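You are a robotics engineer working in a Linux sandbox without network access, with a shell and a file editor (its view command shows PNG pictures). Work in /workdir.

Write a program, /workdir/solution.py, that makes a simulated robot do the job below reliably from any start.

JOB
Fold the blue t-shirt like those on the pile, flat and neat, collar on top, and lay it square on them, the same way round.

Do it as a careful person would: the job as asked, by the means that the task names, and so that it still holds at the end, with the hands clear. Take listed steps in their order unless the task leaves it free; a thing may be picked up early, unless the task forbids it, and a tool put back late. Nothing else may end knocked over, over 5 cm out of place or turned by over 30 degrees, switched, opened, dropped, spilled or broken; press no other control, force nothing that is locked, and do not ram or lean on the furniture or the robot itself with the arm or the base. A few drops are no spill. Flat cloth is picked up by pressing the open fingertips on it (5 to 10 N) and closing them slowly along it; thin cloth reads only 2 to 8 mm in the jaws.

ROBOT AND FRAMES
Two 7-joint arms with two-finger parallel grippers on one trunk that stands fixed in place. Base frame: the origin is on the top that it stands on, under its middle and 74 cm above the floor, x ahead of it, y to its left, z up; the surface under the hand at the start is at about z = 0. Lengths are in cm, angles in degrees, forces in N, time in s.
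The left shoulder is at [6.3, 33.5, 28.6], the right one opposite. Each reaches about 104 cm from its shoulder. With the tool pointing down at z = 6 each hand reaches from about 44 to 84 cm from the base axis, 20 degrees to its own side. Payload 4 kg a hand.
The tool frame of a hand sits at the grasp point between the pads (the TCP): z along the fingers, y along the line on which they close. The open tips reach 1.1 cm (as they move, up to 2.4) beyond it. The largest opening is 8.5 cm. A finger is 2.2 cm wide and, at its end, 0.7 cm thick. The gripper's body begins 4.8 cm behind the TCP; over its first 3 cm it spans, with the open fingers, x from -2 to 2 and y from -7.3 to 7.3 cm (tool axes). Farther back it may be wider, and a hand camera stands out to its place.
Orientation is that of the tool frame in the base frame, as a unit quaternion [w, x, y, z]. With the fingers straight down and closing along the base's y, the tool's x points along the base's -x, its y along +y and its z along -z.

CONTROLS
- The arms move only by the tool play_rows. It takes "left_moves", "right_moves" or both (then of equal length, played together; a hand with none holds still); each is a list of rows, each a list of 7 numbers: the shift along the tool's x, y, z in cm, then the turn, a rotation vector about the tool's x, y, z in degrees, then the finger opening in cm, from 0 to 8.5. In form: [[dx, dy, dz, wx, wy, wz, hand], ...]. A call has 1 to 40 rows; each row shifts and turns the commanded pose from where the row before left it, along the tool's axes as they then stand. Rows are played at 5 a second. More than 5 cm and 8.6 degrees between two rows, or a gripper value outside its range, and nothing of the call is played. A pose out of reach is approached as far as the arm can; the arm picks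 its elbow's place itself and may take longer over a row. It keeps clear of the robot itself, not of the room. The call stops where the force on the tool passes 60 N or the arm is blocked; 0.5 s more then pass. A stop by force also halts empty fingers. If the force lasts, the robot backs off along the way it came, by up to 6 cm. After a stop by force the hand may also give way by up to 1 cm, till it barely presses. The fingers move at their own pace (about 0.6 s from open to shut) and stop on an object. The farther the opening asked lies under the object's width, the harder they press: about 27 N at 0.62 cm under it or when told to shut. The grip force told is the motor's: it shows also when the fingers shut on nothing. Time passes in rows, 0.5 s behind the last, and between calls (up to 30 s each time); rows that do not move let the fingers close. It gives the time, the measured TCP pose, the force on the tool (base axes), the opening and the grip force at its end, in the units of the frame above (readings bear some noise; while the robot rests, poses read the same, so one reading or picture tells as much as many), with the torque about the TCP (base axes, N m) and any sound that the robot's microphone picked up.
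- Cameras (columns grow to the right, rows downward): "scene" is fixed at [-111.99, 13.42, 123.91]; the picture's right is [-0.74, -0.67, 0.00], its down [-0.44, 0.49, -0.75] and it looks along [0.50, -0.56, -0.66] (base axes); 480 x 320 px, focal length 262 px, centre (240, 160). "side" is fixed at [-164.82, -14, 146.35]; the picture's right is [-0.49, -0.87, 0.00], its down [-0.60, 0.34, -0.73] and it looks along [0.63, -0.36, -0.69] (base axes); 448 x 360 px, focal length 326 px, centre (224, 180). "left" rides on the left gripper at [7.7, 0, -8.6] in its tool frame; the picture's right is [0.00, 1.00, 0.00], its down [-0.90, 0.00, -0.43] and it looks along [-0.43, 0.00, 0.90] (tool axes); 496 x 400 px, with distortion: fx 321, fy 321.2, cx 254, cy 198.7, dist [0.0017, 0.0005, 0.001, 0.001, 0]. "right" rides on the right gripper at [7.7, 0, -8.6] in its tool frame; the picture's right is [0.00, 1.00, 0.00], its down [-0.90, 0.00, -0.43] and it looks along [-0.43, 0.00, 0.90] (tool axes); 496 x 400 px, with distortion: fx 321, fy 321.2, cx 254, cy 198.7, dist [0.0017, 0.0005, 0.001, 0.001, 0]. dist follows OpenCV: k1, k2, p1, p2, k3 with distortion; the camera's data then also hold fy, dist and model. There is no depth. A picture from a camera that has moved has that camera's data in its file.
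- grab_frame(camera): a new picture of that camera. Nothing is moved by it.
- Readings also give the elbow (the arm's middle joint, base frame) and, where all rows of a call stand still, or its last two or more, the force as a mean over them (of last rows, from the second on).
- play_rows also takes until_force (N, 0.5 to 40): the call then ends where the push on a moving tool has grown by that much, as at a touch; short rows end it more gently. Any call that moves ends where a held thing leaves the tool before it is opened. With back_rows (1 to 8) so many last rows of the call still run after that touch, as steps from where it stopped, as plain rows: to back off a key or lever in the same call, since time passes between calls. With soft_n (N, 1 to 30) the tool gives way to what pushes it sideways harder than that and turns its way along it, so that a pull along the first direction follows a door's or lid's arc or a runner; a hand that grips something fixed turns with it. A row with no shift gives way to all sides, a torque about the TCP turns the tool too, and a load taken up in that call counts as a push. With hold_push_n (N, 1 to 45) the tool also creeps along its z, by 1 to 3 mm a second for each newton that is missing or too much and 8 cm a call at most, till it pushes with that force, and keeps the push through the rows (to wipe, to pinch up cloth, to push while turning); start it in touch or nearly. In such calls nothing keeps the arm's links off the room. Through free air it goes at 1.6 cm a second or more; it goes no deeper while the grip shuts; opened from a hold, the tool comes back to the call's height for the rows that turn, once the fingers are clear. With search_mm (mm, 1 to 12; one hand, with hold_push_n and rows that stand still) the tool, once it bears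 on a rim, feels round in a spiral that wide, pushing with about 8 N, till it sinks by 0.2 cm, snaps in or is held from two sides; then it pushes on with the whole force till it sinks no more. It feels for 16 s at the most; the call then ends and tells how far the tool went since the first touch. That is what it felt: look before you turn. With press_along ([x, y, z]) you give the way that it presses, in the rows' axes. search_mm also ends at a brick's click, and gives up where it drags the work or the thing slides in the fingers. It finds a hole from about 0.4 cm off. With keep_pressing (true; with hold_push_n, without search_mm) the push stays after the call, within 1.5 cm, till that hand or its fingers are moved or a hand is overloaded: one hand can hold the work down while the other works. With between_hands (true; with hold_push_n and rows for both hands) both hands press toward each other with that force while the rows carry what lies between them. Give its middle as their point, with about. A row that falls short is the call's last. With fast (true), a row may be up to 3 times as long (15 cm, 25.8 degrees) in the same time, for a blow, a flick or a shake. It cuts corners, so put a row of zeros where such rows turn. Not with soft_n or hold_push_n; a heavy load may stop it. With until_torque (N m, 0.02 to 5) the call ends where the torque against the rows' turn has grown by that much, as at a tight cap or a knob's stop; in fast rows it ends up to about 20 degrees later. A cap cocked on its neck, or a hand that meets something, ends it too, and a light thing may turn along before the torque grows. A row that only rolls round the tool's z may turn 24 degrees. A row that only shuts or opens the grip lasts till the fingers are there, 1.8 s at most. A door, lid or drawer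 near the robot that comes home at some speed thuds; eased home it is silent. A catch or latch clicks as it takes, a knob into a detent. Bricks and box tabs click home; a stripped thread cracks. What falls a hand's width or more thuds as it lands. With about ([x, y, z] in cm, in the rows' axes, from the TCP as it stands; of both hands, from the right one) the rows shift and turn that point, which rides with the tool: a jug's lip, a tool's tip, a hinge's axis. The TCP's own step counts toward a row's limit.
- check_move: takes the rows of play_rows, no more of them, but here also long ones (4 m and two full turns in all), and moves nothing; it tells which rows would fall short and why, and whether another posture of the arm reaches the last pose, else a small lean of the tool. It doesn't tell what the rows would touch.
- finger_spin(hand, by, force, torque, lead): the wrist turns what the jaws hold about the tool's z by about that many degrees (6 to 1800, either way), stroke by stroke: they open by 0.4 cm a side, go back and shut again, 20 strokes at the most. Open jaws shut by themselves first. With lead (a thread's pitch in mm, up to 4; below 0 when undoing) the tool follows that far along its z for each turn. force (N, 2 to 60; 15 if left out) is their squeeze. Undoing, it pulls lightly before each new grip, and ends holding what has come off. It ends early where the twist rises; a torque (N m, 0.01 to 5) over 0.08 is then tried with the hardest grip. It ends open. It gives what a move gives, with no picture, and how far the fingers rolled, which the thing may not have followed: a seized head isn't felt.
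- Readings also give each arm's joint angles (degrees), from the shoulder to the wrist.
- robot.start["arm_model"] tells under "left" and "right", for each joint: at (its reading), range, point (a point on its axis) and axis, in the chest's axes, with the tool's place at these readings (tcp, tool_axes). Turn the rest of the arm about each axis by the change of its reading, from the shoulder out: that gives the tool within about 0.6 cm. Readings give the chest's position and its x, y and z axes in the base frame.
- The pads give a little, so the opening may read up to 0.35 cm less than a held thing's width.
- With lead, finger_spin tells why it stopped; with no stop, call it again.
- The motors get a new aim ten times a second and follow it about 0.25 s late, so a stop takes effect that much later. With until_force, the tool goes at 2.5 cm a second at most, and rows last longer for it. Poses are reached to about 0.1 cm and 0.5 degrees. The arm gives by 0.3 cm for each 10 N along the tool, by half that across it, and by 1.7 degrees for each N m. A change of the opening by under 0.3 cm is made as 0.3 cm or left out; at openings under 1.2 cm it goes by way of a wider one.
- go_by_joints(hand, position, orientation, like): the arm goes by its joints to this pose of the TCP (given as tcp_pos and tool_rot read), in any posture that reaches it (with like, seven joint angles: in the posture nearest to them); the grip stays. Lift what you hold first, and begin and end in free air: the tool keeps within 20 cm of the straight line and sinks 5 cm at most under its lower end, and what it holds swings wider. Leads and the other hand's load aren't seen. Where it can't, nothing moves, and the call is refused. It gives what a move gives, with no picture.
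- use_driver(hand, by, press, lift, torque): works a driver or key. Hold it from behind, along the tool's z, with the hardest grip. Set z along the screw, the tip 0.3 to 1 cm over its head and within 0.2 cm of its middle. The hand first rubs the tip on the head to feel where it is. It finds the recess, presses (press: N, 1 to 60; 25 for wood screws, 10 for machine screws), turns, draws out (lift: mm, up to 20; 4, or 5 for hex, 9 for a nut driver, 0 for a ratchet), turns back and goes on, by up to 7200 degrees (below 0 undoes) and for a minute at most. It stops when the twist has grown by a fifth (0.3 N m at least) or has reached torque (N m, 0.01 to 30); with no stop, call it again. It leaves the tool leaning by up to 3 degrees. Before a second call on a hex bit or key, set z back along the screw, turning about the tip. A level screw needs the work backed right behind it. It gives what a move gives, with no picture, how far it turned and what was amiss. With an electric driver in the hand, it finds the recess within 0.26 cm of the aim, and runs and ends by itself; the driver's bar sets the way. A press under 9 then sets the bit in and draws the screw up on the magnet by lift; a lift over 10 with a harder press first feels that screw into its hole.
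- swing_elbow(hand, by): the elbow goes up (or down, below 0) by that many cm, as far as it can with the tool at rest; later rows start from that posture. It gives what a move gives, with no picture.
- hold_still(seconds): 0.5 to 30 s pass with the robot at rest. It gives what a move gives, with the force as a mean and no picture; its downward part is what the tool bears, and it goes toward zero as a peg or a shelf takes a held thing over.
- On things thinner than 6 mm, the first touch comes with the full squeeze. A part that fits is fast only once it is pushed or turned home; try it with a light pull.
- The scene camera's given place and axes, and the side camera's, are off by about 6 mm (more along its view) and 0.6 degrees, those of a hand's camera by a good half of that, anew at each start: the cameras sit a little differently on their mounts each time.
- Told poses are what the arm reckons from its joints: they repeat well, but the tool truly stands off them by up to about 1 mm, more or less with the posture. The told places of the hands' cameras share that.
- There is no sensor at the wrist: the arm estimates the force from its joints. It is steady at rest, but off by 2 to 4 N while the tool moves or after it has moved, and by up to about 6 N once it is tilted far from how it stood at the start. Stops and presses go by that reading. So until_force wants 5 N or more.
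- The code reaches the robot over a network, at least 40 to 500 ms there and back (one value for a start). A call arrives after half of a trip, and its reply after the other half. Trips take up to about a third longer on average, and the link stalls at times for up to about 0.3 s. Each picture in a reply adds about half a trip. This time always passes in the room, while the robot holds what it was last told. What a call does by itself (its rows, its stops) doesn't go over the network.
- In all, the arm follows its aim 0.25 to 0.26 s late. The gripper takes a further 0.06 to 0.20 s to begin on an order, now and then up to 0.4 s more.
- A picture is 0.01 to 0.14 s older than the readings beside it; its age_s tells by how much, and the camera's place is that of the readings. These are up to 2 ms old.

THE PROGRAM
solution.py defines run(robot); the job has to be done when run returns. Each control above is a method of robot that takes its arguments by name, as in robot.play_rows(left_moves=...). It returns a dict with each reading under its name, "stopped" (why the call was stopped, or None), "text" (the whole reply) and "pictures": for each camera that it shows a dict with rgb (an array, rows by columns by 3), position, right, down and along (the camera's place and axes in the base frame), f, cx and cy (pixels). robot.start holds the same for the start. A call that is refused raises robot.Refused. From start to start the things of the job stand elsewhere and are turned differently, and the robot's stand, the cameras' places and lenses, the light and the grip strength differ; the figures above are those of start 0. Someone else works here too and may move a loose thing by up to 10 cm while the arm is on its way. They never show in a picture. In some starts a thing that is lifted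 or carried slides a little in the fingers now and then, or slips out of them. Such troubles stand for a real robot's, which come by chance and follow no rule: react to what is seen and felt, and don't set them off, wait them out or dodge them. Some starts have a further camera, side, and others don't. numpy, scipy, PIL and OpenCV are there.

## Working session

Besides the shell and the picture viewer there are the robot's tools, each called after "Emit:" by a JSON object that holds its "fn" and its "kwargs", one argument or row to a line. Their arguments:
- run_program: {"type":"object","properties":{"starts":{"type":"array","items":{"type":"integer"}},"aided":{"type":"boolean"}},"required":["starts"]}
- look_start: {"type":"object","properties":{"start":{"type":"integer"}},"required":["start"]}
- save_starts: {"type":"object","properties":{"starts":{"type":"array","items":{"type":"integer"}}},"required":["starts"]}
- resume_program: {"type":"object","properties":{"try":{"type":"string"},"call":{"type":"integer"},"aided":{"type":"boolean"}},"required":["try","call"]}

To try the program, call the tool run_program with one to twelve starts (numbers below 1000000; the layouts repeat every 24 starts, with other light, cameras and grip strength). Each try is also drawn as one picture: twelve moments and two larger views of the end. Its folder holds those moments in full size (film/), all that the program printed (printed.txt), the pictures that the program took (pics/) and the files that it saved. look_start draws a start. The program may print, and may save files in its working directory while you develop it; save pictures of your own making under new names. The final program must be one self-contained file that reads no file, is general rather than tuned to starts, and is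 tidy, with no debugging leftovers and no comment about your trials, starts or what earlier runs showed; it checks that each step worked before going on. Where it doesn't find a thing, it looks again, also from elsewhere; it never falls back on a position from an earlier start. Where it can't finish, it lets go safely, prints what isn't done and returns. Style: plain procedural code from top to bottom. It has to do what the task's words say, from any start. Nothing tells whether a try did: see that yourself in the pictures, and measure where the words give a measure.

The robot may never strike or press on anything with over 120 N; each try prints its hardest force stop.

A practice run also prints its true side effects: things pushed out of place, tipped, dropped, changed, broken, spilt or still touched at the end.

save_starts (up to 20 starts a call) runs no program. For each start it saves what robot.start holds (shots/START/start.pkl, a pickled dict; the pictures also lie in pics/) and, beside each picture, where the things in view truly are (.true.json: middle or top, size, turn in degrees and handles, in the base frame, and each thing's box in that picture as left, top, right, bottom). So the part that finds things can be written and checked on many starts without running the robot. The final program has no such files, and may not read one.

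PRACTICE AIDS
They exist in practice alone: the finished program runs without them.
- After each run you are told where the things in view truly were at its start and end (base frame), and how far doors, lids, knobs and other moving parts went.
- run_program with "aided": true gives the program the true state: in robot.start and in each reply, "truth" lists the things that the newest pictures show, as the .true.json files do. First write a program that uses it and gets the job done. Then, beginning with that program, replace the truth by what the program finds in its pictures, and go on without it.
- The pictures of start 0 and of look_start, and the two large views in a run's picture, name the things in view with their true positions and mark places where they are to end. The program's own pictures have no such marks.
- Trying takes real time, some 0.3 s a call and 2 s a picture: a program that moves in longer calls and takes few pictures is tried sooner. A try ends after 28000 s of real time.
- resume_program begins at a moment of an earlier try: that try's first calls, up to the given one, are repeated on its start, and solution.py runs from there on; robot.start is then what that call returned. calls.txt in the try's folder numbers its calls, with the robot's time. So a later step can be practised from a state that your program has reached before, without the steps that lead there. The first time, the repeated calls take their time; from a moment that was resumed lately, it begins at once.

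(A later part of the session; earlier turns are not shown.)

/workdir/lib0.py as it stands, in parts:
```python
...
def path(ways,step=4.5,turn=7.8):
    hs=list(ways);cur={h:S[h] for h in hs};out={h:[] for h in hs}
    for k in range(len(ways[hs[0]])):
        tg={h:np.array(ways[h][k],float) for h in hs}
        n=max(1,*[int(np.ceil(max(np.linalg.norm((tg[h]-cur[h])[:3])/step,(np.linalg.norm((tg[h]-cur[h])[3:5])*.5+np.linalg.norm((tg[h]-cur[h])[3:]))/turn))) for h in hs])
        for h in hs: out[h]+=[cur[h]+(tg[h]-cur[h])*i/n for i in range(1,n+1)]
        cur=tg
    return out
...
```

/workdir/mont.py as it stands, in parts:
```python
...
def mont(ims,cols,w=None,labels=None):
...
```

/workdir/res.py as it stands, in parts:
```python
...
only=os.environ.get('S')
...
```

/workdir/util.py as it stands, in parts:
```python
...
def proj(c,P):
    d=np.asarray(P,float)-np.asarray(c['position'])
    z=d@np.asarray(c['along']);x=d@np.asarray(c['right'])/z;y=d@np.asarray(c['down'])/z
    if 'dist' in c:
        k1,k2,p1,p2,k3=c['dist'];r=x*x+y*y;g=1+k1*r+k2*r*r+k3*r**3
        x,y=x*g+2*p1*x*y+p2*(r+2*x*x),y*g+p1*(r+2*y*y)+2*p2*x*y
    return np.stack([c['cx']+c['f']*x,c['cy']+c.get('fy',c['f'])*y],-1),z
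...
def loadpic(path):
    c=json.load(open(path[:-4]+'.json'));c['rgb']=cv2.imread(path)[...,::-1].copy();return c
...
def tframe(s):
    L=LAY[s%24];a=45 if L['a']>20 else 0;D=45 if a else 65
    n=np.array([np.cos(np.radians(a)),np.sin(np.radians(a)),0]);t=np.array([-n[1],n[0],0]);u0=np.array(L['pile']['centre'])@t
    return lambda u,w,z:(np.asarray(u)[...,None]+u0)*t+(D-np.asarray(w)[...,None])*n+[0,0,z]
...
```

View /workdir/v/b.png

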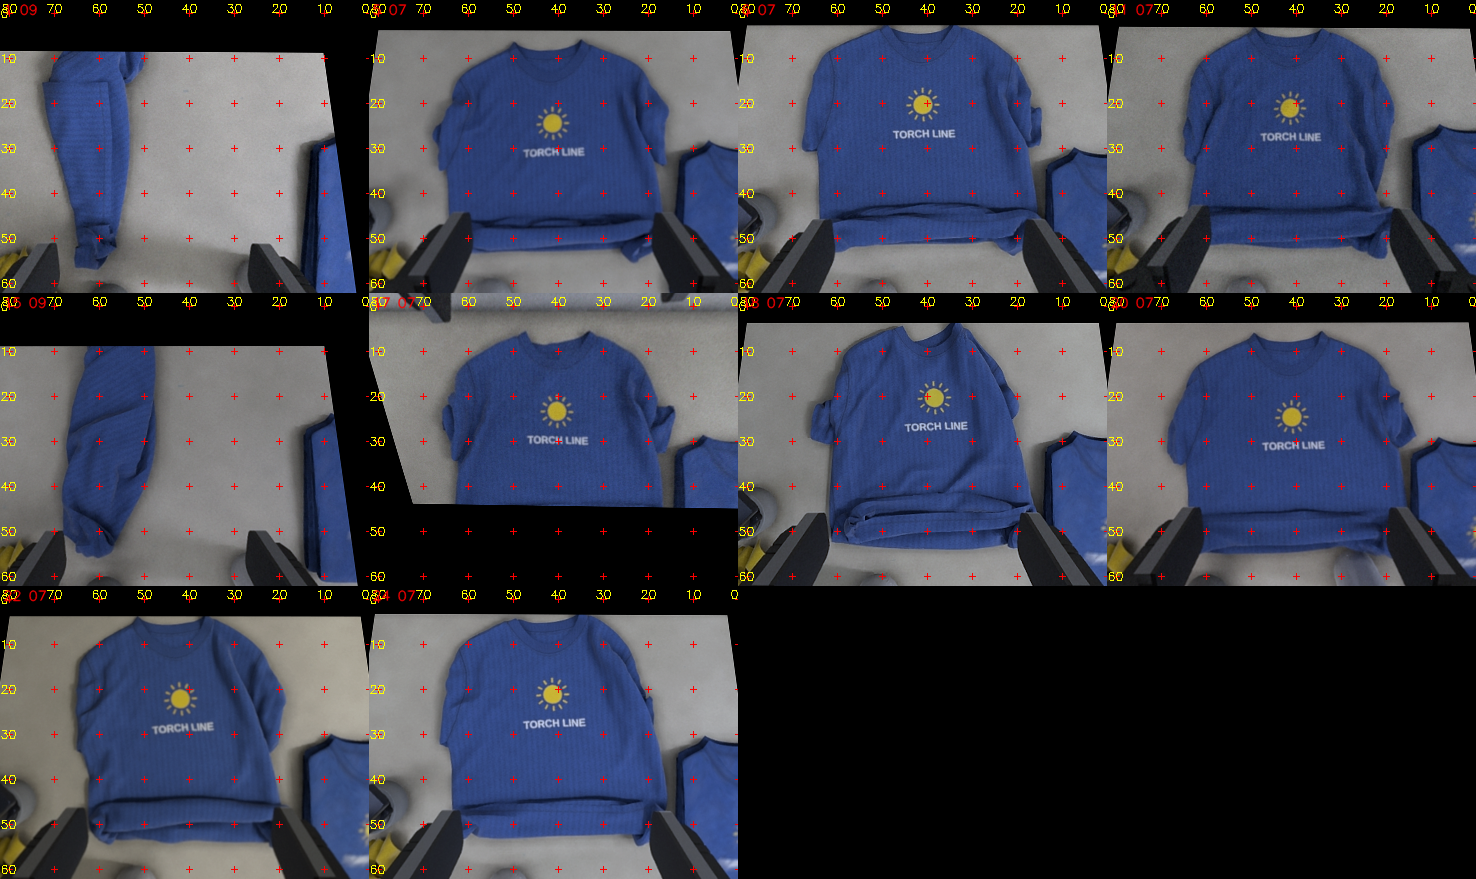

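View /workdir/v/c.png

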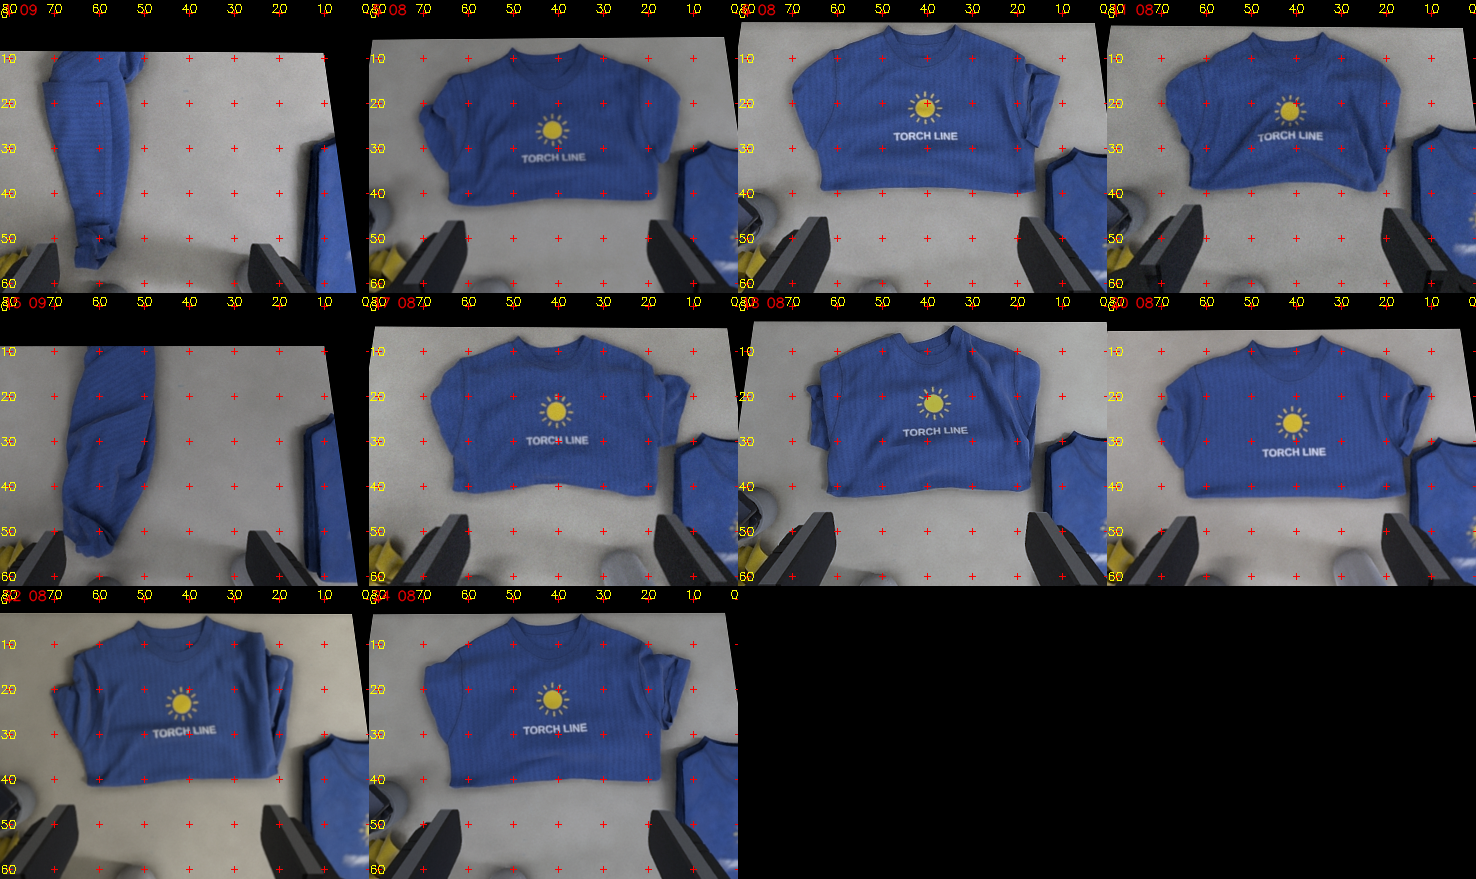

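View /workdir/v/a.png

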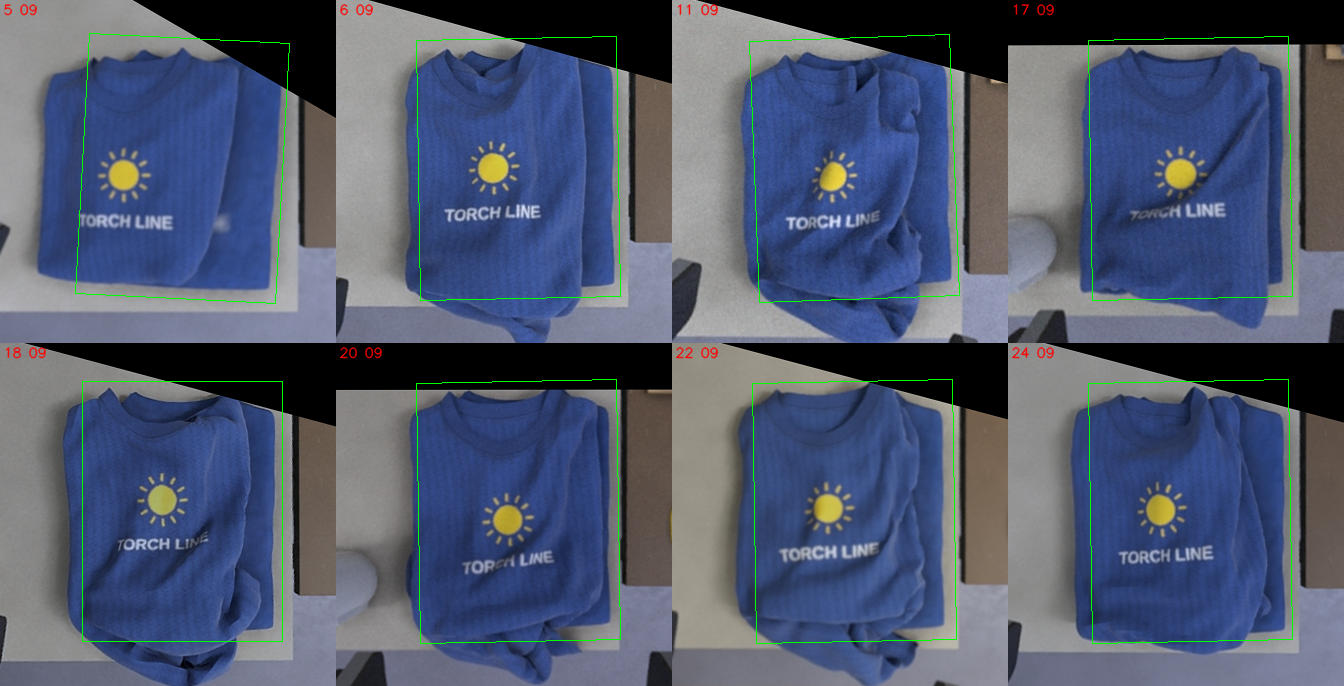

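```bash
cd /workdir
cat > fl.py <<'E'
# fl.py RUN cols kinds idx... : scene/side pictures (idx-th of that kind) of all starts
import sys,glob,os;from util import *
runs=sorted(glob.glob(f'runs/{sys.argv[1]}_start*'),key=lambda r:int(r.split('start')[1]));cols=int(sys.argv[2]);ims=[];names=[];only=os.environ.get('S')
U,Wc,Z,R=eval(os.environ.get('AT','30,30,30,55'));W=int(os.environ.get('W',320))
for r in runs:
    s=int(r.split('start')[1])
    if only and str(s) not in only.split(','): continue
    for w in sys.argv[3:]:
        kind,i=w.split(':');fs=[f for f in sorted(glob.glob(f'{r}/pics/*_{kind}.png')) if '/000_' not in f]
        try: f=fs[int(i)]
        except IndexError: continue
        c=loadpic(f);im=np.ascontiguousarray(c['rgb'][...,::-1])
        if 'dist' not in c:
            uv,z=proj(c,tframe(s)(U,Wc,Z));k=W/(2*c['f']*R/z)
            im=cv2.warpAffine(im,np.array([[k,0,W/2-k*uv[0]],[0,k,W/2-k*uv[1]]]),(W,W),flags=cv2.INTER_CUBIC)
        else: im=cv2.resize(im[:,48:448],(W,W))
        ims.append(im);names.append(f'{s} {os.path.basename(f)[:-4]}')
cv2.imwrite('v/a.png',mont(ims,cols,None,names))
E
S=24,5,6,18,22,11,17,20 AT=40,14,45,48 python3 fl.py 020 5 scene:1 side:0; grep -h own runs/020_start{5,6,18,24}/log.txt | cut -c1-170
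```

```text
   own [[29.6, 43.1, 11.7], [57.7, 42.2, 1.0], [43.1, 24.2, 0.1], [32.0, 29.6, 0.1]] neck [37.6, 33.1, 7.3] open 0.19 top 13.1
   own [[61.2, 12.2, 77.4], [16.1, 13.9, 78.3], [17.7, 16.2, 26.3], [59.2, 22.9, 29.1]] neck [44.0, 14.8, 17.6] open 0.09 top 82.0
   own [[61.2, 12.2, 77.4], [16.1, 13.9, 78.3], [18.3, 16.9, 26.2], [58.3, 23.5, 29.2]] neck [43.9, 15.8, 17.6] open 0.09 top 82.0
   own [[62.6, 46.8, 0.7], [17.8, 47.6, 1.3], [21.0, 23.5, 0.1], [63.2, 26.9, 0.1]] neck [42.6, 7.3, 0.5] open 0.59 top 6.2
   own [[65.2, 15.6, 0.3], [20.3, 16.1, 0.6], [16.2, 9.8, 8.6], [67.8, 9.3, 10.1]] neck [43.0, 8.0, 0.2] open 0.12 top 33.2
   own [[65.1, 16.3, 0.1], [19.2, 15.8, 0.8], [17.2, 18.2, 0.1], [70.2, 20.0, 1.2]] neck [42.9, 8.2, 0.2] open 0.46 top 4.2
   own [[8.2, 34.6, 40.7], [7.9, 33.9, 14.3], [6.2, 41.2, 4.1], [14.4, 45.5, 30.4]] neck [7.1, 31.3, 39.3] open 0.09 top 51.6
   own [[8.2, 34.6, 40.7], [7.9, 33.7, 14.3], [6.2, 41.2, 4.1], [13.8, 45.7, 30.4]] neck [7.1, 31.3, 39.3] open 0.09 top 51.6
   own [[-2.7, 35.4, 14.6], [1.8, 33.1, 4.5], [6.2, 41.2, 4.4], [3.7, 45.8, 6.6]] neck [-4.9, 32.0, 13.9] open 0.13 top 25.2
   own [[11.0, 33.8, 4.8], [1.8, 33.0, 4.1], [6.2, 41.0, 4.0], [6.6, 45.4, 5.9]] neck [7.9, 31.0, 4.1] open 0.26 top 9.3
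   own [[30.6, 35.2, 9.2], [57.3, 46.2, 0.2], [50.0, 22.8, 0.1], [37.8, 24.0, 0.1]] neck [41.6, 29.4, 7.3] open 0.2 top 13.1
   own [[61.4, 12.4, 76.9], [16.0, 14.2, 79.3], [16.8, 12.4, 24.9], [61.2, 17.4, 28.0]] neck [45.3, 13.7, 16.7] open 0.08 top 81.9
   own [[61.4, 12.3, 76.9], [16.0, 14.2, 79.3], [17.0, 11.8, 25.1], [61.1, 17.9, 28.1]] neck [45.3, 14.0, 16.7] open 0.08 top 82.0
   own [[61.4, 46.2, 1.0], [14.9, 46.4, 1.3], [19.1, 23.9, 0.2], [58.7, 21.2, 0.1]] neck [42.1, 4.9, 0.2] open 0.63 top 4.8
   own [[63.1, 13.8, 2.1], [21.6, 14.4, 2.9], [12.9, 7.6, 7.0], [66.5, 11.2, 7.0]] neck [41.3, 5.3, 0.2] open 0.13 top 33.2
   own [[63.7, 12.7, 0.2], [20.6, 15.3, 0.1], [14.4, 14.3, 2.0], [68.1, 19.6, 0.1]] neck [41.3, 5.3, 0.2] open 0.49 top 3.2
   own [[1.4, 70.2, 18.7], [4.8, 55.2, 4.1], [2.2, 42.5, 4.8], [7.4, 45.9, 29.4]] neck [4.9, 33.3, 38.3] open 0.1 top 51.0
   own [[1.5, 70.1, 18.7], [4.8, 55.2, 4.1], [2.2, 42.5, 4.8], [7.3, 45.8, 29.3]] neck [4.9, 33.3, 38.3] open 0.1 top 51.0
   own [[-3.3, 71.0, -1.6], [4.8, 55.2, 4.1], [1.9, 42.3, 4.4], [-1.6, 45.8, 4.4]] neck [-4.2, 32.8, 12.4] open 0.19 top 24.8
   own [[-2.8, 70.7, -3.6], [4.8, 55.2, 4.0], [2.0, 42.4, 4.7], [-0.8, 45.7, 4.9]] neck [5.0, 35.1, 4.2] open 0.28 top 10.8
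   own [[29.7, 39.5, 10.2], [56.8, 45.6, 0.2], [47.4, 23.8, 0.1], [35.3, 26.1, 0.1]] neck [39.5, 31.1, 7.3] open 0.22 top 13.1
   own [[59.5, 11.9, 79.7], [16.4, 13.6, 79.3], [18.4, 17.3, 25.6], [62.5, 18.0, 28.4]] neck [44.5, 14.3, 18.4] open 0.12 top 82.3
   own [[59.6, 11.8, 79.6], [16.5, 13.7, 79.3], [18.5, 16.3, 25.6], [62.4, 18.8, 28.6]] neck [44.5, 13.8, 18.4] open 0.11 top 82.4
   own [[55.7, 46.4, 4.2], [16.2, 46.8, 2.8], [24.3, 22.7, 0.1], [60.9, 20.9, 0.1]] neck [42.1, 7.0, 0.2] open 0.55 top 6.0
   own [[57.4, 16.3, 4.2], [18.7, 18.7, 5.5], [22.3, 11.8, 5.2], [62.6, 11.2, 6.6]] neck [42.1, 7.3, 0.2] open 0.14 top 33.3
   own [[58.3, 17.6, 0.2], [17.1, 15.6, 0.1], [22.1, 12.6, 1.5], [63.4, 16.9, 1.5]] neck [42.2, 7.3, 0.4] open 0.45 top 4.4
   own [[3.5, 68.3, 18.3], [7.9, 54.9, 4.2], [4.7, 42.2, 5.0], [7.5, 41.3, 30.3]] neck [6.7, 31.9, 38.0] open 0.12 top 50.9
   own [[3.0, 68.3, 18.3], [7.9, 54.9, 4.1], [4.7, 42.2, 5.0], [7.5, 41.2, 30.3]] neck [6.9, 32.1, 38.0] open 0.12 top 50.9
   own [[-7.2, 65.0, 3.3], [7.8, 54.9, 4.1], [4.1, 42.2, 4.8], [-2.4, 40.9, 4.9]] neck [-4.2, 34.3, 12.0] open 0.19 top 24.7
   own [[-6.4, 66.1, 2.2], [7.8, 54.9, 4.1], [4.2, 42.2, 4.8], [-2.4, 41.1, 4.8]] neck [3.0, 35.3, 4.6] open 0.28 top 10.9
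   own [[30.1, 36.7, 9.2], [56.3, 48.3, 0.2], [48.8, 25.3, 0.1], [36.6, 26.7, 0.1]] neck [40.3, 32.2, 7.2] open 0.2 top 13.5
   own [[62.0, 12.6, 76.9], [16.1, 13.4, 78.9], [15.6, 12.5, 25.2], [63.2, 17.5, 28.7]] neck [45.9, 14.6, 17.7] open 0.08 top 82.7
   own [[62.0, 12.6, 76.9], [16.1, 13.4, 78.9], [15.7, 11.7, 25.2], [62.5, 18.2, 28.6]] neck [46.0, 14.5, 17.8] open 0.08 top 82.7
   own [[61.7, 45.5, 1.9], [17.6, 46.1, 1.8], [22.1, 24.8, 0.1], [58.4, 22.7, 0.3]] neck [42.6, 4.2, 0.2] open 0.59 top 5.6
   own [[60.7, 15.1, 2.3], [19.1, 14.6, 3.0], [14.6, 5.6, 5.9], [64.1, 10.0, 8.0]] neck [42.4, 4.8, 0.2] open 0.13 top 33.0
   own [[62.0, 17.3, 0.2], [18.0, 15.1, 0.2], [11.9, 12.7, 1.4], [65.6, 17.3, 0.9]] neck [42.4, 4.8, 0.2] open 0.5 top 3.6
   own [[4.1, 42.2, 39.7], [10.8, 46.9, 14.2], [1.8, 41.4, 4.1], [7.6, 45.7, 30.4]] neck [4.0, 31.0, 37.8] open 0.11 top 51.2
   own [[4.1, 42.2, 39.7], [10.6, 47.0, 14.1], [1.8, 41.4, 4.1], [7.7, 45.7, 30.4]] neck [3.8, 31.0, 37.8] open 0.11 top 51.2
   own [[-5.5, 42.1, 14.2], [3.6, 44.3, 7.2], [1.7, 41.4, 4.0], [-1.0, 45.5, 6.9]] neck [-5.5, 32.7, 12.0] open 0.15 top 24.9
   own [[-5.6, 42.2, 13.9], [3.6, 44.3, 7.2], [1.7, 41.4, 4.0], [-1.0, 45.6, 6.9]] neck [-5.9, 33.1, 11.6] open 0.15 top 24.9
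   own [[5.5, 41.3, 6.2], [4.1, 44.2, 5.3], [1.7, 41.4, 4.0], [0.4, 45.9, 6.1]] neck [3.2, 31.8, 4.2] open 0.27 top 10.8
```

View /workdir/v/a.png

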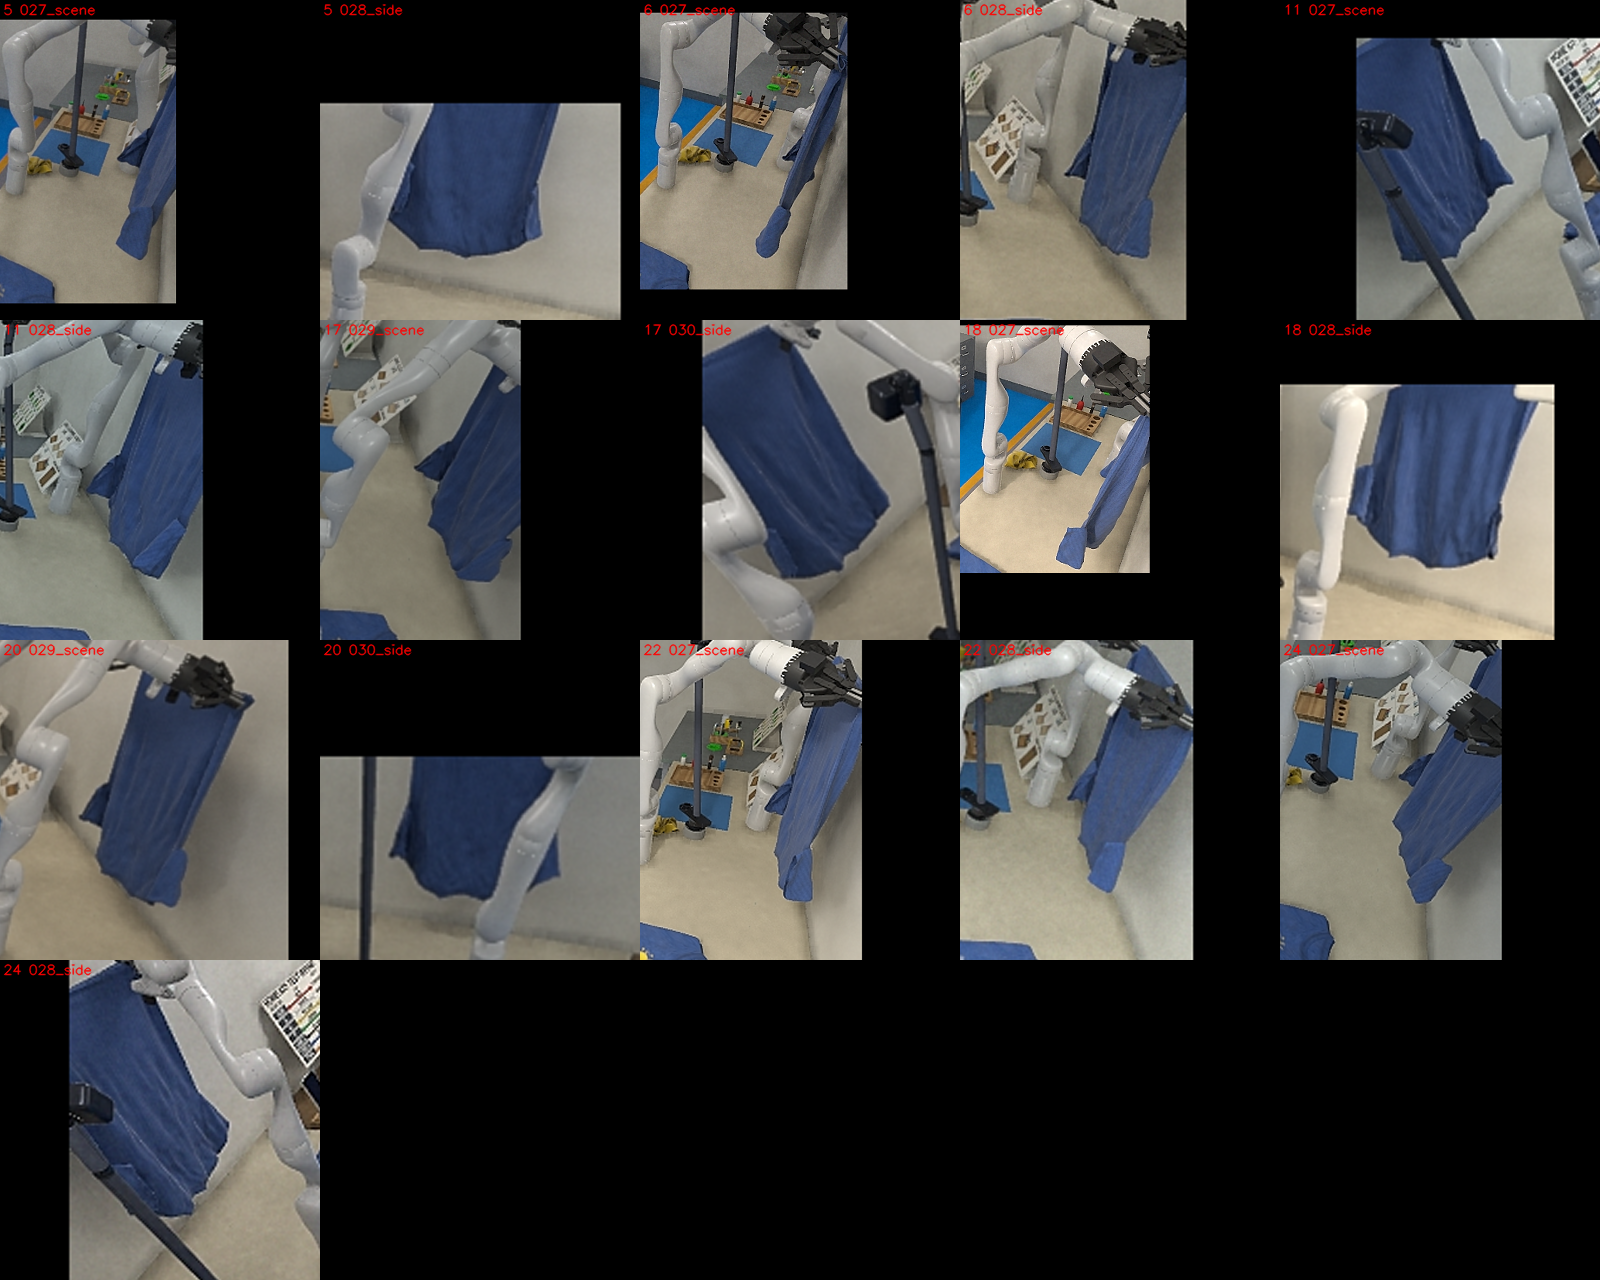

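```bash
cd /workdir && ls && cat mk.sh && cat core.py
```

```text
core.py
core_old.py
dbg.py
dry.py
e1.py
e2.py
e3.py
e4.py
e5.py
e6.py
e7.py
e8.py
e9.py
fake.py
fk.py
fl.py
hmap.py
job.py
lay.py
layouts.pkl
lib0.py
mk.sh
mont.py
motion.py
motion_old.py
opt.py
orth.py
pics
res.py
runs
shots
show.py
solution.py
start0
t1.py
t2.py
t3.py
t4.py
t5.py
t6.py
t7.py
util.py
v
walltest.py
xl.py
#!/bin/bash
cat core.py motion.py dbg.py "$@" > solution.py && python3 -c "import ast;ast.parse(open('solution.py').read())"
"""Fold the crumpled blue t-shirt and lay it on the pile of folded ones."""
import cv2
import numpy as np
from scipy.spatial.distance import cdist
from scipy.spatial.transform import Rotation

HANDS = ("left", "right")
SHOULDER = {"left": np.array([6.0, 33.0, 28.6]), "right": np.array([6.0, -33.0, 28.6])}
UPPER_ARM, FOREARM, HAND_LENGTH = 42.1, 31.4, 31.0
CAMERA_IN_TOOL = np.array([7.7, 0.0, -8.6])
SIGHT_IN_TOOL = np.array([-0.25, 0.0, 0.97])    # the middle of what the fingers leave of the picture
TIP = 2.35          # shut fingertips beyond the TCP
UP = np.array([0.0, 0.0, 1.0])
COLUMN = np.outer([-24, -16, -8, 0], UP)        # an arm's foot, from its shoulder
GIRTH = np.r_[np.full(14, 8.0), 7.0, 4.5]       # room kept around the points of an arm
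CHANGE = np.array([0.12, 0.12, 0.12, 0.06, 0.06, 0.04])     # weights of a change of pose
SAFE_HEIGHT = 20.0
REACH = 103.8       # of the fingertips from the shoulder
LEVEL = np.zeros(2)
TABLE_DEPTH = 68.0
PX = 5.0            # pixels per cm in top views

state = {}


class Trouble(Exception):
    """A step did not work."""


def unit(v):
    v = np.asarray(v, float)
    return v / max(np.linalg.norm(v), 1e-9)


def units(rows):
    return rows / np.maximum(np.linalg.norm(rows, axis=-1, keepdims=True), 1e-9)


def heading(v):
    return np.degrees(np.arctan2(v[1], v[0]))


def direction(degrees):
    return np.array([np.cos(np.radians(degrees)), np.sin(np.radians(degrees))])


def left_of(v):
    return np.array([-v[1], v[0]])


def wrap(degrees):
    return (degrees + 180.0) % 360.0 - 180.0


def from_wall(xy):
    return state["wall"][1] - np.asarray(xy)[..., :2] @ state["wall"][0]


def along_wall(xy):
    return np.asarray(xy)[..., :2] @ left_of(state["wall"][0])


def spot(along, out, *height):
    """The point so far to the left of the robot, along the wall, and so far out from the wall."""
    normal, distance = state["wall"]
    return np.r_[along * left_of(normal) + (distance - out) * normal, height]


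# A shirt's frame is its origin and the direction from its collar down; x runs across it, to the left.

def place(frame, x, y, *height):
    return np.r_[frame[0] - x * left_of(frame[1]) + y * frame[1], height]


def local(frame, xy):
    return (np.asarray(xy)[..., :2] - frame[0]) @ np.c_[-left_of(frame[1]), frame[1]]


# ---------------------------------------------------------------- seeing

def project(cam, points):
    d = np.asarray(points, float) - np.asarray(cam["position"])
    depth = d @ np.asarray(cam["along"])
    safe = np.maximum(depth, 1e-3)
    x, y = d @ np.asarray(cam["right"]) / safe, d @ np.asarray(cam["down"]) / safe
    if cam.get("dist") is not None:
        k1, k2, p1, p2, k3 = cam["dist"]
        r = np.minimum(x * x + y * y, 2.0)
        g = 1 + k1 * r + k2 * r * r + k3 * r ** 3
        x, y = (x * g + 2 * p1 * x * y + p2 * (r + 2 * x * x),
                y * g + p1 * (r + 2 * y * y) + 2 * p2 * x * y)
    uv = np.stack([cam["cx"] + cam["f"] * x, cam["cy"] + cam.get("fy", cam["f"]) * y], -1)
    uv[depth < 1] = -1000
    return uv


def to_plane(cam, u, v, z):
    rays = (np.outer((u - cam["cx"]) / cam["f"], cam["right"])
            + np.outer((v - cam["cy"]) / cam.get("fy", cam["f"]), cam["down"]) + cam["along"])
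    reach = (z - cam["position"][2]) / np.minimum(rays[:, 2:], -1e-3)
    return (np.asarray(cam["position"]) + rays * reach)[:, :2]


def table_colour(rgb):
    pixels = rgb.reshape(-1, 3).astype(float)
    plain = (np.ptp(pixels, axis=1) < 0.35 * pixels[:, 0]) & (pixels[:, 0] > pixels[:, 2]) & (pixels[:, 0] > 70)
    return np.median(pixels[plain], 0) if plain.sum() > 500 else np.array([155.0, 148.0, 130.0])


def colours(rgb):
    """Masks of the shirts' blue and of the yellow print, in a picture whose table is grey."""
    r, g, b = cv2.split(cv2.GaussianBlur(rgb.astype(np.float32), (0, 0), 0.8))
    blue = b - r > 0.2 * (b + r) + 3
    greener = cv2.GaussianBlur(blue * (g - r - 0.38 * (b - r)), (0, 0), 3) > 0.5
    return blue & ~greener, (r - b > 0.25 * (r + b)) & (g > 0.7 * r) & (r > 80)


def top_view(cams, middle, half, z):
    """The plane at height z as seen from above; rows run along the base's x, columns along its y."""
    steps = (np.arange(int(2 * half * PX)) + 0.5) / PX - half
    x, y = np.meshgrid(middle[0] + steps, middle[1] + steps, indexing="ij")
    points = np.stack([x, y, np.full_like(x, z)], -1)
    rgb, best = np.zeros(x.shape + (3,), np.uint8), np.zeros(x.shape)
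    for cam in cams:
        uv = project(cam, points).astype(np.float32)
        free = cv2.remap(cam["free"], uv[..., 0], uv[..., 1], cv2.INTER_NEAREST)
        steep = free * (cam["position"][2] - z) / np.linalg.norm(points - cam["position"], axis=-1)
        take = steep > best
        rgb[take] = cv2.remap(cam["rgb"], uv[..., 0], uv[..., 1], cv2.INTER_LINEAR)[take]
        best = np.maximum(best, steep)
    blue, yellow = colours(rgb)
    seen = best > 0
    return {"rgb": rgb, "seen": seen, "blue": blue & seen, "yellow": yellow & seen,
            "xy": points[..., :2], "origin": points[0, 0, :2]}


def at(view, layer, xy):
    index = np.rint((np.asarray(xy) - view["origin"]) * PX).astype(int)
    index = np.clip(index, 0, layer.shape[0] - 1)
    return layer[index[..., 0], index[..., 1]]


def disc(radius):
    size = 2 * int(round(radius * PX)) + 1
    return cv2.getStructuringElement(cv2.MORPH_ELLIPSE, (size, size))


def blobs(mask, least_area):
    """Filled connected pieces of a mask, the largest first."""
    contours, _ = cv2.findContours(mask.astype(np.uint8), cv2.RETR_EXTERNAL, cv2.CHAIN_APPROX_NONE)
    found = []
    for contour in sorted(contours, key=cv2.contourArea, reverse=True):
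        if cv2.contourArea(contour) >= least_area * PX * PX:
            found.append(cv2.drawContours(np.zeros(mask.shape, np.uint8), [contour], -1, 1, -1) > 0)
    return found


def outline(view, mask, spacing=0.25):
    """A blob's rim as evenly spaced points, counter-clockwise, and which of them are truly its rim."""
    contours, _ = cv2.findContours(mask.astype(np.uint8), cv2.RETR_EXTERNAL, cv2.CHAIN_APPROX_NONE)
    rim = max(contours, key=cv2.contourArea)[:, 0, ::-1] / PX + view["origin"]
    rim = (np.roll(rim, 1, 0) + rim + np.roll(rim, -1, 0)) / 3
    if np.sum(rim[:, 0] * np.roll(rim[:, 1], -1) - rim[:, 1] * np.roll(rim[:, 0], -1)) < 0:
        rim = rim[::-1]
    closed = np.vstack([rim, rim[:1]])
    length = np.r_[0, np.cumsum(np.linalg.norm(np.diff(closed, axis=0), axis=1))]
    marks = np.arange(0, length[-1], spacing)
    rim = np.c_[np.interp(marks, length, closed[:, 0]), np.interp(marks, length, closed[:, 1])]
    inner = cv2.erode(view["seen"].astype(np.uint8), disc(0.6), borderValue=0)
    return rim, at(view, inner, rim) > 0


def fit_line(points):
    middle = points.mean(0)
    _, spread, axes = np.linalg.svd(points - middle, full_matrices=False)
    along = axes[0] * np.sign(axes[0] @ (points[-1] - points[0]) + 1e-9)
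    return middle, along, spread[1] / np.sqrt(len(points))


def square_corners(rim, real, arm=7.0, slack=16.0, rough=0.16):
    """Convex corners of about a right angle with two straight edges."""
    n, k = len(rim), int(arm / 0.25)
    back, ahead = np.roll(rim, k, 0) - rim, np.roll(rim, -k, 0) - rim
    angle = np.degrees(np.arctan2(ahead[:, 0] * back[:, 1] - ahead[:, 1] * back[:, 0],
                                  (ahead * back).sum(1))) % 360
    found = []
    for i in np.nonzero(angle < 125)[0]:
        near = np.arange(i - k, i + k + 1) % n
        if angle[i] > angle[near[k // 2:-(k // 2)]].min() or not real[near].all():
            continue
        p, a, rough_a = fit_line(rim[near[k - 3::-1]])
        q, b, rough_b = fit_line(rim[near[k + 3:]])
        spread = np.degrees(np.arccos(np.clip(a @ b, -1, 1)))
        if abs(spread - 90) < slack and max(rough_a, rough_b) < rough:
            tip = p + a * np.linalg.solve(np.c_[a, -b], q - p)[0]
            found.append({"tip": tip, "back": a, "ahead": b, "index": i,
                          "flaw": abs(spread - 90) / slack + (rough_a + rough_b) / rough})
    return found


def find_wall(cams):
    """The wall's foot: a thin dark line with plain, light surfaces on both sides."""
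    points, weights = [], []
    for cam in cams:
        rgb = cv2.GaussianBlur(cam["rgb"].astype(np.float32), (0, 0), 1.2)
        grey = rgb.mean(2)
        closed = cv2.morphologyEx(grey, cv2.MORPH_CLOSE, np.ones((15, 15), np.uint8))
        plain = ((rgb.max(2) - rgb.min(2) < 0.26 * rgb.max(2)) & (closed > 0.6 * np.median(grey))
                 & (rgb[..., 2] < 1.28 * rgb[..., 0]))
        plain = cv2.erode(plain.astype(np.uint8) & cam["free"], np.ones((21, 21), np.uint8))
        depth = 1 - grey / np.maximum(closed, 1)
        v, u = np.nonzero((depth > 0.06) & (plain > 0))
        points.append(to_plane(cam, u, v, 0.0))
        weights.append(np.minimum(depth[v, u], 0.25))
    points, weights = np.vstack(points), np.concatenate(weights)
    best = (0.0, 0.0, 0.0)
    for angle in np.arange(-90, 90, 0.5):
        votes, edges = np.histogram(points @ direction(angle), np.arange(20, 110, 0.25), weights=weights)
        votes = np.convolve(votes, np.ones(3), "same")
        if votes.max() > best[0]:
            best = (votes.max(), angle, edges[votes.argmax()] + 0.125)
    return (direction(best[1]), best[2]) if best[0] > 25 else None


def find_prints(view):
    """Frames of the prints in view, with the cloth around each: a sun, with lettering below it."""
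    found = []
    for cloth in blobs(view["blue"], 300):
        inner = cv2.erode(cloth.astype(np.uint8), disc(1.0)) > 0
        discs = cv2.morphologyEx((view["yellow"] & inner).astype(np.uint8), cv2.MORPH_OPEN, disc(0.8))
        for sun in blobs(discs, 6):
            centre = view["xy"][sun].mean(0)
            away = np.linalg.norm(view["xy"] - centre, axis=-1)
            ring = inner & view["seen"] & (away > 5.4) & (away < 12.5)
            red = view["rgb"][..., 0]
            letters = view["xy"][ring & ~view["yellow"] & (red > 1.5 * np.median(red[ring]))]
            if len(letters) > 6 * PX * PX:
                middle, along, _ = fit_line(letters)
                down = left_of(along) * np.sign(left_of(along) @ (middle - centre))
                found.append(((centre, down), cloth))
    return found


def edge_line(along, across):
    """Offset and slope of a straight edge, from points of which a few may stray."""
    if len(along) < 24:
        return None
    half = len(along) // 2
    order = np.argsort(along)
    a, b = order[:half], order[-half:]
    slope = np.median((across[b] - across[a]) / np.maximum(along[b] - along[a], 1e-3))
    return np.median(across - slope * along), slope


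def collar_height(x, y):
    """Where the collar's two tips lie along a shirt, from rim points in its print's frame."""
    tips = [y[(side * x > 3) & (side * x < 11) & (y < -10) & (y > -25)] for side in (-1, 1)]
    return None if min(map(len, tips)) < 12 else np.mean([tip.min() for tip in tips])


def folded_shape(view, frame, cloth):
    """Frame at the collar, width and length of a folded shirt that is seen whole."""
    rim, real = outline(view, cloth)
    for _ in range(2):
        x, y = local(frame, rim[real]).T
        near = (np.abs(x) < 10) & (y > 9) & (y < 25)
        end = edge_line(x[near], y[near])
        if end is None:
            return None
        frame = (frame[0], direction(heading(frame[1]) + np.degrees(np.arctan(end[1]))))
    x, y = local(frame, rim[real]).T
    sides = [x[(side * x > 8) & (side * x < 19) & (y > -10) & (y < end[0] - 3)] for side in (-1, 1)]
    collar = collar_height(x, y)
    if collar is None or min(map(len, sides)) < 40:
        return None
    right, left = map(np.median, sides)
    return {"frame": (place(frame, (left + right) / 2, collar), frame[1]), "sun": frame[0],
            "width": left - right, "length": end[0] - collar}
```

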